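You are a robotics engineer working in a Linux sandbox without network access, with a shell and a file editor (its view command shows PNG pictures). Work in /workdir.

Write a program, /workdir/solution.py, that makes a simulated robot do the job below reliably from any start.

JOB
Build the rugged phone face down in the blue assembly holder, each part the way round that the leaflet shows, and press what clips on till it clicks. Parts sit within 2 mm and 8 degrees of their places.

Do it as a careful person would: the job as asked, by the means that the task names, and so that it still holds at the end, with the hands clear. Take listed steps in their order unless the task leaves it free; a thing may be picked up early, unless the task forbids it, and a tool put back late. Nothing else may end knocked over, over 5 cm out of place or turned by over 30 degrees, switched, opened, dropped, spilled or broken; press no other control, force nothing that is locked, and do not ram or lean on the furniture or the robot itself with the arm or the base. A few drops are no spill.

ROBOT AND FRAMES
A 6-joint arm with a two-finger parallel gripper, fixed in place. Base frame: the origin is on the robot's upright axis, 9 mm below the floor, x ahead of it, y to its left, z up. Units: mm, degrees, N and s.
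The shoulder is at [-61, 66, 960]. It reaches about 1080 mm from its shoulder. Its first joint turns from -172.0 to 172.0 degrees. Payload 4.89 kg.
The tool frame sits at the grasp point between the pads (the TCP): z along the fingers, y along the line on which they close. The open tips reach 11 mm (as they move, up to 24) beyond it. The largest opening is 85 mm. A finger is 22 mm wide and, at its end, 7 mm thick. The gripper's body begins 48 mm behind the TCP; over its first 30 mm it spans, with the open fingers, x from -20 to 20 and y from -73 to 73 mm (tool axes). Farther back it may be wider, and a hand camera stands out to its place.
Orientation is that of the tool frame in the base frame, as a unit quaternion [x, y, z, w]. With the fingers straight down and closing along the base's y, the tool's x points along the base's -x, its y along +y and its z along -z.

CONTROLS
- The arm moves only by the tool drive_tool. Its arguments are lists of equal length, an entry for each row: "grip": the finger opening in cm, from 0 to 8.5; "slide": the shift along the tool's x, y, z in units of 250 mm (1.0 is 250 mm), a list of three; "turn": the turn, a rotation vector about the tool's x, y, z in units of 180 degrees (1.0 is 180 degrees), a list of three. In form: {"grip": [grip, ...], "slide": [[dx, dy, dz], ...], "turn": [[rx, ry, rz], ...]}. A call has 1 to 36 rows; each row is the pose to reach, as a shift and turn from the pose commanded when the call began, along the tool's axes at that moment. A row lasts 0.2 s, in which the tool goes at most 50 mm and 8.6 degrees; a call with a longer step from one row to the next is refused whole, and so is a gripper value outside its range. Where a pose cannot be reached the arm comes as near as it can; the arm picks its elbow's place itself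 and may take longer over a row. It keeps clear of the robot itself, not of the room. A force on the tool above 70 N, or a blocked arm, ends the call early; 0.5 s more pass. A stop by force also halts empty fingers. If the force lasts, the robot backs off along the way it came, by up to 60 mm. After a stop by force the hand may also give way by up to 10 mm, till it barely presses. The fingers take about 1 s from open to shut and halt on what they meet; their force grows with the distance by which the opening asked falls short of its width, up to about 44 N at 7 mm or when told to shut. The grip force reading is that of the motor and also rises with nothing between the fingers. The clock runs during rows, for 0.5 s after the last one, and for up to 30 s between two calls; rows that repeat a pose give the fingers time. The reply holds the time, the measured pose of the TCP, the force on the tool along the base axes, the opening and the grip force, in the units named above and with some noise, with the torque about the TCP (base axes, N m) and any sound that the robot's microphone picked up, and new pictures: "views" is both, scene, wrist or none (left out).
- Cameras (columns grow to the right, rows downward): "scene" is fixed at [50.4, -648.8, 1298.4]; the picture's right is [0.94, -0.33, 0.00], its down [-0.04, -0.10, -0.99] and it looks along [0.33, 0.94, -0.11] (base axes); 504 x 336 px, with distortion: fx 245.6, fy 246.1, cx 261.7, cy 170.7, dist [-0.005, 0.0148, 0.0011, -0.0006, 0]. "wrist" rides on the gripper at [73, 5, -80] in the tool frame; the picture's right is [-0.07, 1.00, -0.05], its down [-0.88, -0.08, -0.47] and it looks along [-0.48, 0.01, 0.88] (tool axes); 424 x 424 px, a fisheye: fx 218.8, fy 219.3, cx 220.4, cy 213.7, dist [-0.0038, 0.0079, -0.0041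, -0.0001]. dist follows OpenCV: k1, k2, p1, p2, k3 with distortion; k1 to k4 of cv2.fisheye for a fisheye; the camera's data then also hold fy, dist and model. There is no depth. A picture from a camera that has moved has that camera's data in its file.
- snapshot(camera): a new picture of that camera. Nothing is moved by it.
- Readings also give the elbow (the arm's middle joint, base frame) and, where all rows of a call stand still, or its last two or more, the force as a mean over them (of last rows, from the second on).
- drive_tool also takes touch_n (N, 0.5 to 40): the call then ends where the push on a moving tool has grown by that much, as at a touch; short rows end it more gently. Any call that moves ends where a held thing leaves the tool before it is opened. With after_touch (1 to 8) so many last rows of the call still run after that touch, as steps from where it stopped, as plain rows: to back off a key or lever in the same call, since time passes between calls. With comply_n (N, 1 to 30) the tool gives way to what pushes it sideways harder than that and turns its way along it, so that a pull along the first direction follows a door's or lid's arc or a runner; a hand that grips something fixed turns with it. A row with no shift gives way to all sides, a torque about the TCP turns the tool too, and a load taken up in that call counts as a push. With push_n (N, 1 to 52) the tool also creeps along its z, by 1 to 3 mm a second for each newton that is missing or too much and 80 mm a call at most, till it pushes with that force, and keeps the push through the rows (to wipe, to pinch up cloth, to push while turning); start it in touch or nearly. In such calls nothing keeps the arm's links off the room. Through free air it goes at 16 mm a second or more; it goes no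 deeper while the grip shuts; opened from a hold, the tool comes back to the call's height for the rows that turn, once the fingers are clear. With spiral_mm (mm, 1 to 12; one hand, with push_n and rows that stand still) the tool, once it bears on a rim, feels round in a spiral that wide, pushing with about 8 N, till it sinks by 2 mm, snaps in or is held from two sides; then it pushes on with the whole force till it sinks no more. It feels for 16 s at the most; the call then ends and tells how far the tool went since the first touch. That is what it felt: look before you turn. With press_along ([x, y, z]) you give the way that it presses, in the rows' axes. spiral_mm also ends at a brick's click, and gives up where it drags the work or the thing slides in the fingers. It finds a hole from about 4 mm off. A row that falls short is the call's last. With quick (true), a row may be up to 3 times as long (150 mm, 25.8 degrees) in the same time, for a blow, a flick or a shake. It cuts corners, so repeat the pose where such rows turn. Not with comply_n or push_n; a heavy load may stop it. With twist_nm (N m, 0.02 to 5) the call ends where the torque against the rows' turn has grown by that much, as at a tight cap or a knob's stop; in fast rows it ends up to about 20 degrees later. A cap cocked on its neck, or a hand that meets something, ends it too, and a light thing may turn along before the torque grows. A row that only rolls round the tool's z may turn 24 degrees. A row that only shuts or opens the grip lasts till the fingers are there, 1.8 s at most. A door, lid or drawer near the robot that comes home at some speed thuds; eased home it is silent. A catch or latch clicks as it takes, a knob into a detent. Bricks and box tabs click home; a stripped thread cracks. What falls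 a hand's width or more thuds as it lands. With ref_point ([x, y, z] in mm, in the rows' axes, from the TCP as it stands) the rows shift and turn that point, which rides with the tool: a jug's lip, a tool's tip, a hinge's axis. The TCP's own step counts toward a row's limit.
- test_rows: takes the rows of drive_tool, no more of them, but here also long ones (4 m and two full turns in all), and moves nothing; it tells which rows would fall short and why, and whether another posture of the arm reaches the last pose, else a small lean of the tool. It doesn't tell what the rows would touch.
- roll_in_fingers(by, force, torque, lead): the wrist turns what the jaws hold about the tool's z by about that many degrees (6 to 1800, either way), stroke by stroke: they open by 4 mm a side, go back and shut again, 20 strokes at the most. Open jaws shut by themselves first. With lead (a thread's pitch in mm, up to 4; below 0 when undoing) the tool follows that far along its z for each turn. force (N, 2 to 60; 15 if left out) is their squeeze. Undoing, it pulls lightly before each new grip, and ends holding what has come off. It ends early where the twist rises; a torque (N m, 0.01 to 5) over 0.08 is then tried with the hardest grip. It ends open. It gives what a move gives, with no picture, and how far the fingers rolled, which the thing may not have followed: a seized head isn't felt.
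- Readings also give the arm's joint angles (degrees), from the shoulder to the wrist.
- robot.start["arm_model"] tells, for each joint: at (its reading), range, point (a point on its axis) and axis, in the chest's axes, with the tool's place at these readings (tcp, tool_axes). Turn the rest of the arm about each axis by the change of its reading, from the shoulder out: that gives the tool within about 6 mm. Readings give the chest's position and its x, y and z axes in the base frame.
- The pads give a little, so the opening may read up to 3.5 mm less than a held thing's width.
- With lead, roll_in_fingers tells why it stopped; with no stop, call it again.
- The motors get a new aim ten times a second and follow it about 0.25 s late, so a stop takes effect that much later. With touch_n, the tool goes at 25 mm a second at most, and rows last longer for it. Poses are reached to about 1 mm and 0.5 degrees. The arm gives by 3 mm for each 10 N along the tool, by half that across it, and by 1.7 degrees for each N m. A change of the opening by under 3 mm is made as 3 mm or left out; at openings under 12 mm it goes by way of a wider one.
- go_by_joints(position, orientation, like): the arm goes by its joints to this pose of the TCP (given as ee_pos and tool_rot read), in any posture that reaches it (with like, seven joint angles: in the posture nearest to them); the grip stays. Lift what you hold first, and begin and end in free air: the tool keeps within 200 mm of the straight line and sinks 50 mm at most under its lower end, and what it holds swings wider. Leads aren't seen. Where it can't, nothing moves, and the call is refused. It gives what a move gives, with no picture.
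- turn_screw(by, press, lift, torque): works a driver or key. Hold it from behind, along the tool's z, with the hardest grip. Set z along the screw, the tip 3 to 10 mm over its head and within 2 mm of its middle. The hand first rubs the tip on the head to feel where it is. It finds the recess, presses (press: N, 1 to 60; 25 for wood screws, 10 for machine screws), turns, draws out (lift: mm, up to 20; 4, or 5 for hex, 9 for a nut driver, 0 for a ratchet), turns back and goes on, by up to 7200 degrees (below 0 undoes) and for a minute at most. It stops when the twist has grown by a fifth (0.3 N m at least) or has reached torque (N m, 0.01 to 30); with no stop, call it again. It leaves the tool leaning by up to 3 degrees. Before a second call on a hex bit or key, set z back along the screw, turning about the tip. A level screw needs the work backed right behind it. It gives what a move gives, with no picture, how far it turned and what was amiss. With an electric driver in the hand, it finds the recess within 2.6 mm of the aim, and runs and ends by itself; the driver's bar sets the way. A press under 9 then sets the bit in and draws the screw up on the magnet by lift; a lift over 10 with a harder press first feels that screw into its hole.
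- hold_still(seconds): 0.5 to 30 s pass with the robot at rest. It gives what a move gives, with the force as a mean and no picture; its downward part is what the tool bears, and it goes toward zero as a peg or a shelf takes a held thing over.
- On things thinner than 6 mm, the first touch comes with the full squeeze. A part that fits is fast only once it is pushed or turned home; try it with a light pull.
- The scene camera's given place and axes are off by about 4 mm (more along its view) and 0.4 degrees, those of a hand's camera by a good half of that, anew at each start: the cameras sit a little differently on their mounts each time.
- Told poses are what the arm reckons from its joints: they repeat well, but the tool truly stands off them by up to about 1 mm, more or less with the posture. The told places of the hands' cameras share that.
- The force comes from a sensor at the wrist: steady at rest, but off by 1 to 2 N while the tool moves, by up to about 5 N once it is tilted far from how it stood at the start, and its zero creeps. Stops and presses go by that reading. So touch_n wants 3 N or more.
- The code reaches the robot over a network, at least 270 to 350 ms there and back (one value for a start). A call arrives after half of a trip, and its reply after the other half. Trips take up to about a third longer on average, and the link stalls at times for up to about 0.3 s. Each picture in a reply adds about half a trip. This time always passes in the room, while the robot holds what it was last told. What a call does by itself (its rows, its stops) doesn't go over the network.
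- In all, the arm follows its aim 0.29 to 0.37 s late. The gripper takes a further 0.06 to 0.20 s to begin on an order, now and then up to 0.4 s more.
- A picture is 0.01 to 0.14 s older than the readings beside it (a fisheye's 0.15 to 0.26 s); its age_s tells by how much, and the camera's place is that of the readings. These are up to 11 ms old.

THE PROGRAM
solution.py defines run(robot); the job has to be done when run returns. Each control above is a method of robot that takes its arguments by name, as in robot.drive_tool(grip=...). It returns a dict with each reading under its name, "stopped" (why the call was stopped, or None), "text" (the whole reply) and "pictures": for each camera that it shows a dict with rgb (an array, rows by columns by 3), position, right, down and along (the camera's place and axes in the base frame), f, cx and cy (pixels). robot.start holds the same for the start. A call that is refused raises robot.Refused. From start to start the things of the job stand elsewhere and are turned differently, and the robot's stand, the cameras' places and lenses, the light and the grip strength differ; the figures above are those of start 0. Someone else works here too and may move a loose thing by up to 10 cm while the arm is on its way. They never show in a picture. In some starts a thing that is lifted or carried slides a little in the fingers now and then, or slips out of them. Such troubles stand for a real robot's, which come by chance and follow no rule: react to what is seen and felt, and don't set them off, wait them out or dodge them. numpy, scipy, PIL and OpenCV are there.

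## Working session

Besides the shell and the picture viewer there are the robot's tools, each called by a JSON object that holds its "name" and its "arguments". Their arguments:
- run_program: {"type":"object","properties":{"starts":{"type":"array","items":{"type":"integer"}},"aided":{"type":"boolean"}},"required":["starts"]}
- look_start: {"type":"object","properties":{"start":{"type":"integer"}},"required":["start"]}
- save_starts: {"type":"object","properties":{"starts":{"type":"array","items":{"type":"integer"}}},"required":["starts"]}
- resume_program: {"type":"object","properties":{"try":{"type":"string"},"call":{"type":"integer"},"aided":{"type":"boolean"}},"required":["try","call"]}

Start 0 reads:
time_s: 0.0
ee_pos: [151.0, 450.8, 1009.8]
tool_rot: [0.0, 1.0, 0.0, 0.0]
wrist_force: [0.0, 0.0, 0.0]
moment: [0.0, 0.0, 0.0]
finger_gap: 85.3
grasp_force: 0.0
joint angles: [61.7, -3.9, 0.0, 113.6, 109.7, 90.0, 61.7]
elbow: [40.0, -22.0, 1384.1]
chest position: [-0.1, -0.1, 960.0]
chest axes: [[1.0, -0.0003, 0.0], [0.0003, 1.0, 0.0], [0.0, 0.0, 1.0]]
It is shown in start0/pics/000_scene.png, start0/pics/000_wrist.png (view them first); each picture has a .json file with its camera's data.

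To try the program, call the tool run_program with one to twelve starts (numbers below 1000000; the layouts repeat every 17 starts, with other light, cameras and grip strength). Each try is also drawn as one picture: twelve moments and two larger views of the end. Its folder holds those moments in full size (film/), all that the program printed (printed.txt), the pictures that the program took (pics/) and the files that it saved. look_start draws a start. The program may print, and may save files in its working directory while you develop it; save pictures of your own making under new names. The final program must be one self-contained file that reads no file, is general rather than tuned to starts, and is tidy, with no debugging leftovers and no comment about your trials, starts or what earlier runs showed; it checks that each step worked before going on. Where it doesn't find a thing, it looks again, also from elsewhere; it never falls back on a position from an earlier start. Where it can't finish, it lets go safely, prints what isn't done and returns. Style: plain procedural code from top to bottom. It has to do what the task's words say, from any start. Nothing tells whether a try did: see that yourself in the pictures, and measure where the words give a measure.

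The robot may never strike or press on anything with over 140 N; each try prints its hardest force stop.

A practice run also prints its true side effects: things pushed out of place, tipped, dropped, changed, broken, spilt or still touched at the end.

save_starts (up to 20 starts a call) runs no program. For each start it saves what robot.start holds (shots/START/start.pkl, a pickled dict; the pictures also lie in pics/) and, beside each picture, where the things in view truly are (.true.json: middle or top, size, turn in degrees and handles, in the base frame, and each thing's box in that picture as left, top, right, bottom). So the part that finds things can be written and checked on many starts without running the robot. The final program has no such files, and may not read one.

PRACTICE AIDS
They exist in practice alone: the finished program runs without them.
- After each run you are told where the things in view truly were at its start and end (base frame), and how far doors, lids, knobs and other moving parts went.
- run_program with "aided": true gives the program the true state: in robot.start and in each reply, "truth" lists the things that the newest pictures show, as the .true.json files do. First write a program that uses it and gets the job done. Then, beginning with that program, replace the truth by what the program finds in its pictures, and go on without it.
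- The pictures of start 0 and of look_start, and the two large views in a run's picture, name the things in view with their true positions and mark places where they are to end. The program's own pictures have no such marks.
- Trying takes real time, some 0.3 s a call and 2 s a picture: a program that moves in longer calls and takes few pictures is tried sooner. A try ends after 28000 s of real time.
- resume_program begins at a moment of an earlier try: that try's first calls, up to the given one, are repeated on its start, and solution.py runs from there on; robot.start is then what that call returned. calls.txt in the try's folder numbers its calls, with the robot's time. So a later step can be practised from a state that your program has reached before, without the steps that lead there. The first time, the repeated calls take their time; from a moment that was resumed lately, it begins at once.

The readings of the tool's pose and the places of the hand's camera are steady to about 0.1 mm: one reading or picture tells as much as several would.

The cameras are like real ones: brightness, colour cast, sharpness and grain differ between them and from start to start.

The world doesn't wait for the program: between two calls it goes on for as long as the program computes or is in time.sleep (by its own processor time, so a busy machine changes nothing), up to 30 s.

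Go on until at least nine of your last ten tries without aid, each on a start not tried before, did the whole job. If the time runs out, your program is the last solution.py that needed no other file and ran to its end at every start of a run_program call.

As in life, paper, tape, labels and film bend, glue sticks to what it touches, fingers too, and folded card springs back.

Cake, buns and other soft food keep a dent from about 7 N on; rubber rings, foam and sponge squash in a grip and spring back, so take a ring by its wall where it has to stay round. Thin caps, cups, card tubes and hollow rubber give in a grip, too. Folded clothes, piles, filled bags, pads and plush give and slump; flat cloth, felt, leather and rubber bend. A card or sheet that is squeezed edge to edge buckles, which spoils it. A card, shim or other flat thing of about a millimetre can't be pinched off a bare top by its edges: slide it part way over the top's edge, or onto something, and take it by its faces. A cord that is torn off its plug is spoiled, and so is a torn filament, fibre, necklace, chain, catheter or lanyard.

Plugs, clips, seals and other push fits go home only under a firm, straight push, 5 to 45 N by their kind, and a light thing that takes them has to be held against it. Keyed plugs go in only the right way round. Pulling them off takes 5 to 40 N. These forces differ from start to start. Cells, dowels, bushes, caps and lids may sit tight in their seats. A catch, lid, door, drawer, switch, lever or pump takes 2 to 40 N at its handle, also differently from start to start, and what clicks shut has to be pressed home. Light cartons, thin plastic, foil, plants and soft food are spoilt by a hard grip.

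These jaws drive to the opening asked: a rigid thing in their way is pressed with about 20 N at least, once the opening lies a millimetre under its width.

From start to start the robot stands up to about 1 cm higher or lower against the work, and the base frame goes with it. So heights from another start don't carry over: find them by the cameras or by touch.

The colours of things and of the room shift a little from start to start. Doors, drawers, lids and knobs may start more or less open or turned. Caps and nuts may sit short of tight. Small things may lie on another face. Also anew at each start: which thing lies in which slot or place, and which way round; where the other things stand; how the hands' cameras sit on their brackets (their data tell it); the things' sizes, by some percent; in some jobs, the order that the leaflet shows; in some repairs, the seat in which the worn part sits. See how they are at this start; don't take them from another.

```bash
cd /workdir && ls -laR . | head -50 && cat start0/pics/*.json; nproc; free -g; python3 -c "import cv2, numpy, scipy; print(cv2.__version__, numpy.__version__, scipy.__version__)"; pip list 2>/dev/null
```

```text
.:
total 16
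drwxr-xr-x  4 agent agent 4096 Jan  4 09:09 .
drwxr-xr-x 22 root  root  4096 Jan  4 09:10 ..
drwxr-xr-x  2 agent agent 4096 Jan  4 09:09 pics
drwxr-xr-x  3 agent agent 4096 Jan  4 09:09 start0

./pics:
total 8
drwxr-xr-x 2 agent agent 4096 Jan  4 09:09 .
drwxr-xr-x 4 agent agent 4096 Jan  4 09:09 ..

./start0:
total 12
drwxr-xr-x 3 agent agent 4096 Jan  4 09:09 .
drwxr-xr-x 4 agent agent 4096 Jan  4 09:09 ..
drwxr-xr-x 2 agent agent 4096 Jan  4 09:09 pics

./start0/pics:
total 524
drwxr-xr-x 2 agent agent   4096 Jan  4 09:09 .
drwxr-xr-x 3 agent agent   4096 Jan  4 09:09 ..
-rw-r--r-- 1 agent agent    273 Jan  1  1970 000_scene.json
-rw-r--r-- 1 agent agent 262142 Jan  1  1970 000_scene.png
-rw-r--r-- 1 agent agent    271 Jan  1  1970 000_wrist.json
-rw-r--r-- 1 agent agent 254550 Jan  1  1970 000_wrist.png
{"position": [50.4, -648.8, 1298.4], "right": [0.9433, -0.3318, 0.0], "down": [-0.0359, -0.102, -0.9941], "along": [0.3299, 0.9378, -0.1081], "f": 245.6, "cx": 261.7, "cy": 170.7, "fy": 246.1, "dist": [-0.005, 0.0148, 0.0011, -0.0006, 0], "model": "radial", "age_s": 0.046}{"position": [78.2, 456.2, 1089.1], "right": [0.0665, 0.9964, 0.0534], "down": [0.8769, -0.084, 0.4731], "along": [0.476, 0.0154, -0.8794], "f": 218.8, "cx": 220.4, "cy": 213.7, "fy": 219.3, "dist": [-0.0038, 0.0079, -0.0041, -0.0001], "model": "fisheye", "age_s": 0.199}2
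               total        used        free      shared  buff/cache   available
Mem:               3           0           3           0           0           3
Swap:              0           0           0
4.12.0 2.3.5 1.16.1
```

View /workdir/start0/pics/000_scene.png

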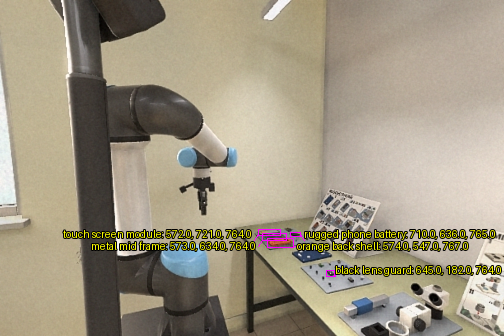

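View /workdir/start0/pics/000_wrist.png

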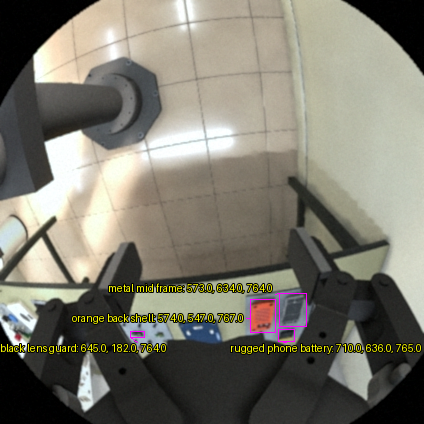

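{"name": "save_starts", "arguments": {"starts": [0,1,2,3,4,5,6,7,8,9,10,11,12,13,14,15,16]}}

```text
shots/0: start.pkl, pics/000_scene.true.json, pics/000_wrist.true.json
shots/1: start.pkl, pics/000_scene.true.json, pics/000_wrist.true.json
shots/2: start.pkl, pics/000_scene.true.json, pics/000_wrist.true.json
shots/3: start.pkl, pics/000_scene.true.json, pics/000_wrist.true.json
shots/4: start.pkl, pics/000_scene.true.json, pics/000_wrist.true.json
shots/5: start.pkl, pics/000_scene.true.json, pics/000_wrist.true.json
shots/6: start.pkl, pics/000_scene.true.json, pics/000_wrist.true.json
shots/7: start.pkl, pics/000_scene.true.json, pics/000_wrist.true.json
shots/8: start.pkl, pics/000_scene.true.json, pics/000_wrist.true.json
shots/9: start.pkl, pics/000_scene.true.json, pics/000_wrist.true.json
shots/10: start.pkl, pics/000_scene.true.json, pics/000_wrist.true.json
shots/11: start.pkl, pics/000_scene.true.json, pics/000_wrist.true.json
shots/12: start.pkl, pics/000_scene.true.json, pics/000_wrist.true.json
shots/13: start.pkl, pics/000_scene.true.json, pics/000_wrist.true.json
shots/14: start.pkl, pics/000_scene.true.json, pics/000_wrist.true.json
shots/15: start.pkl, pics/000_scene.true.json, pics/000_wrist.true.json
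shots/16: start.pkl, pics/000_scene.true.json, pics/000_wrist.true.json
```

{"name": "look_start", "arguments": {"start": 1}}

```text
time_s: 0.0
ee_pos: [128.6, 496.6, 1030.8]
tool_rot: [0.0, 1.0, 0.0, 0.0]
wrist_force: [0.0, 0.0, 0.0]
moment: [0.0, 0.0, 0.0]
finger_gap: 85.2
grasp_force: 0.0
joint angles: [66.7, 1.0, 0.0, 105.6, 106.7, 90.0, 66.7]
elbow: [57.1, 10.0, 1385.1]
chest position: [-0.1, -0.0, 960.2]
chest axes: [[1.0, -0.0005, 0.0], [0.0005, 1.0, 0.0], [0.0, 0.0, 1.0]]
pictures: runs/002_start1/pics/000_scene.png, runs/002_start1/pics/000_wrist.png
```

```bash
cd /workdir && cat shots/0/pics/*.true.json; echo; python3 -c "
import pickle
d=pickle.load(open('shots/0/start.pkl','rb'))
for k,v in d.items():
    if k=='pictures':
        for c,p in v.items(): print(c,{a:(b if a!='rgb' else b.shape) for a,b in p.items()})
    else: print(k,repr(v))
"
```

```text
{"time_s": 0.0, "things": [{"name": "touch screen module", "centre": [572.0, 721.0, 764.0], "size": [58.0, 132.0, 4.0], "yaw": -89.0, "tilt": 0, "foot_top_z": [762.0, 766.0], "box": [258, 229, 280, 235]}, {"name": "rugged phone battery", "centre": [710.0, 636.0, 765.0], "size": [46.0, 52.0, 6.0], "yaw": -89.0, "tilt": 0, "foot_top_z": [762.0, 768.0], "box": [290, 232, 300, 236]}, {"name": "metal mid frame", "centre": [573.0, 634.0, 764.0], "size": [58.0, 132.0, 5.0], "yaw": -89.0, "tilt": 0, "foot_top_z": [762.0, 767.0], "box": [262, 233, 286, 240]}, {"name": "orange back shell", "centre": [574.0, 547.0, 767.0], "size": [58.0, 132.0, 10.0], "yaw": -89.0, "tilt": 0, "foot_top_z": [762.0, 772.0], "box": [267, 238, 293, 247]}, {"name": "black lens guard", "centre": [645.0, 182.0, 764.0], "size": [36.0, 19.0, 5.0], "yaw": -90.0, "tilt": 0, "foot_top_z": [762.0, 767.0], "box": [326, 270, 334, 276]}]}{"time_s":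 0.0, "things": [{"name": "touch screen module", "centre": [572.0, 721.0, 764.0], "size": [58.0, 132.0, 4.0], "yaw": -89.0, "tilt": 0, "foot_top_z": [762.0, 766.0]}, {"name": "rugged phone battery", "centre": [710.0, 636.0, 765.0], "size": [46.0, 52.0, 6.0], "yaw": -89.0, "tilt": 0, "foot_top_z": [762.0, 768.0], "box": [278, 329, 294, 341]}, {"name": "metal mid frame", "centre": [573.0, 634.0, 764.0], "size": [58.0, 132.0, 5.0], "yaw": -89.0, "tilt": 0, "foot_top_z": [762.0, 767.0], "box": [279, 293, 306, 326]}, {"name": "orange back shell", "centre": [574.0, 547.0, 767.0], "size": [58.0, 132.0, 10.0], "yaw": -89.0, "tilt": 0, "foot_top_z": [762.0, 772.0], "box": [250, 299, 275, 332]}, {"name": "black lens guard", "centre": [645.0, 182.0, 764.0], "size": [36.0, 19.0, 5.0], "yaw": -90.0, "tilt": 0, "foot_top_z": [762.0, 767.0], "box": [130, 331, 144, 337]}]}
stopped None
text 'time_s: 0.0\nee_pos: [151.0, 450.8, 1009.8]\ntool_rot: [0.0, 1.0, 0.0, 0.0]\nwrist_force: [0.0, 0.0, 0.0]\nmoment: [0.0, 0.0, 0.0]\nfinger_gap: 85.3\ngrasp_force: 0.0\njoint angles: [61.7, -3.9, 0.0, 113.6, 109.7, 90.0, 61.7]\nelbow: [40.0, -22.0, 1384.1]\nchest position: [-0.1, -0.1, 960.0]\nchest axes: [[1.0, -0.0003, 0.0], [0.0003, 1.0, 0.0], [0.0, 0.0, 1.0]]'
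time_s 0.0
ee_pos [151.0, 450.8, 1009.8]
tool_rot [0.0, 1.0, 0.0, 0.0]
wrist_force [0.0, 0.0, 0.0]
moment [0.0, 0.0, 0.0]
finger_gap 85.3
grasp_force 0.0
joint angles [61.7, -3.9, 0.0, 113.6, 109.7, 90.0, 61.7]
elbow [40.0, -22.0, 1384.1]
chest position [-0.1, -0.1, 960.0]
chest axes [[1.0, -0.0003, 0.0], [0.0003, 1.0, 0.0], [0.0, 0.0, 1.0]]
scene {'position': array([  50.4, -648.8, 1298.4]), 'right': array([ 0.9433, -0.3318,  0.    ]), 'down': array([-0.0359, -0.102 , -0.9941]), 'along': array([ 0.3299,  0.9378, -0.1081]), 'f': 245.6, 'cx': 261.7, 'cy': 170.7, 'fy': 246.1, 'dist': array([-0.005 ,  0.0148,  0.0011, -0.0006,  0.    ]), 'model': 'radial', 'age_s': 0.046, 'rgb': (336, 504, 3)}
wrist {'position': array([  78.2,  456.2, 1089.1]), 'right': array([0.0665, 0.9964, 0.0534]), 'down': array([ 0.8769, -0.084 ,  0.4731]), 'along': array([ 0.476 ,  0.0154, -0.8794]), 'f': 218.8, 'cx': 220.4, 'cy': 213.7, 'fy': 219.3, 'dist': array([-0.0038,  0.0079, -0.0041, -0.0001]), 'model': 'fisheye', 'age_s': 0.199, 'rgb': (424, 424, 3)}
arm_model {'at': [61.66, -3.93, 0.0, 113.61, 109.67, 90.01, 61.67], 'range': [[-170.0, 170.0], [-95.0, 112.0], [0.0, 0.0], [2.0, 164.0], [-66.0, 273.0], [-170.0, 170.0], [-175.0, 175.0]], 'point': [[60.0, 0.0, 0.0], [-61.5, 65.5, 0.0], [-61.5, 65.5, 0.0], [40.0, -22.3, 424.0], [215.2, 302.5, 292.0], [103.5, 362.8, 292.0], [151.0, 450.8, 192.0]], 'axis': [[0.0, 0.0, 1.0], [-0.8801, 0.4748, 0.0], [0.0, 0.0, 0.0], [-0.8801, 0.4748, 0.0], [0.8801, -0.4748, 0.0], [-0.4748, -0.8801, 0.0001], [0.0001, -0.0002, -1.0]], 'slides': [False, False, False, False, False, False, False], 'tcp': [151.0, 450.8, 49.9], 'tool_axes': [[-1.0, 0.0002, -0.0001], [0.0002, 1.0, -0.0002], [0.0001, -0.0002, -1.0]]}
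```

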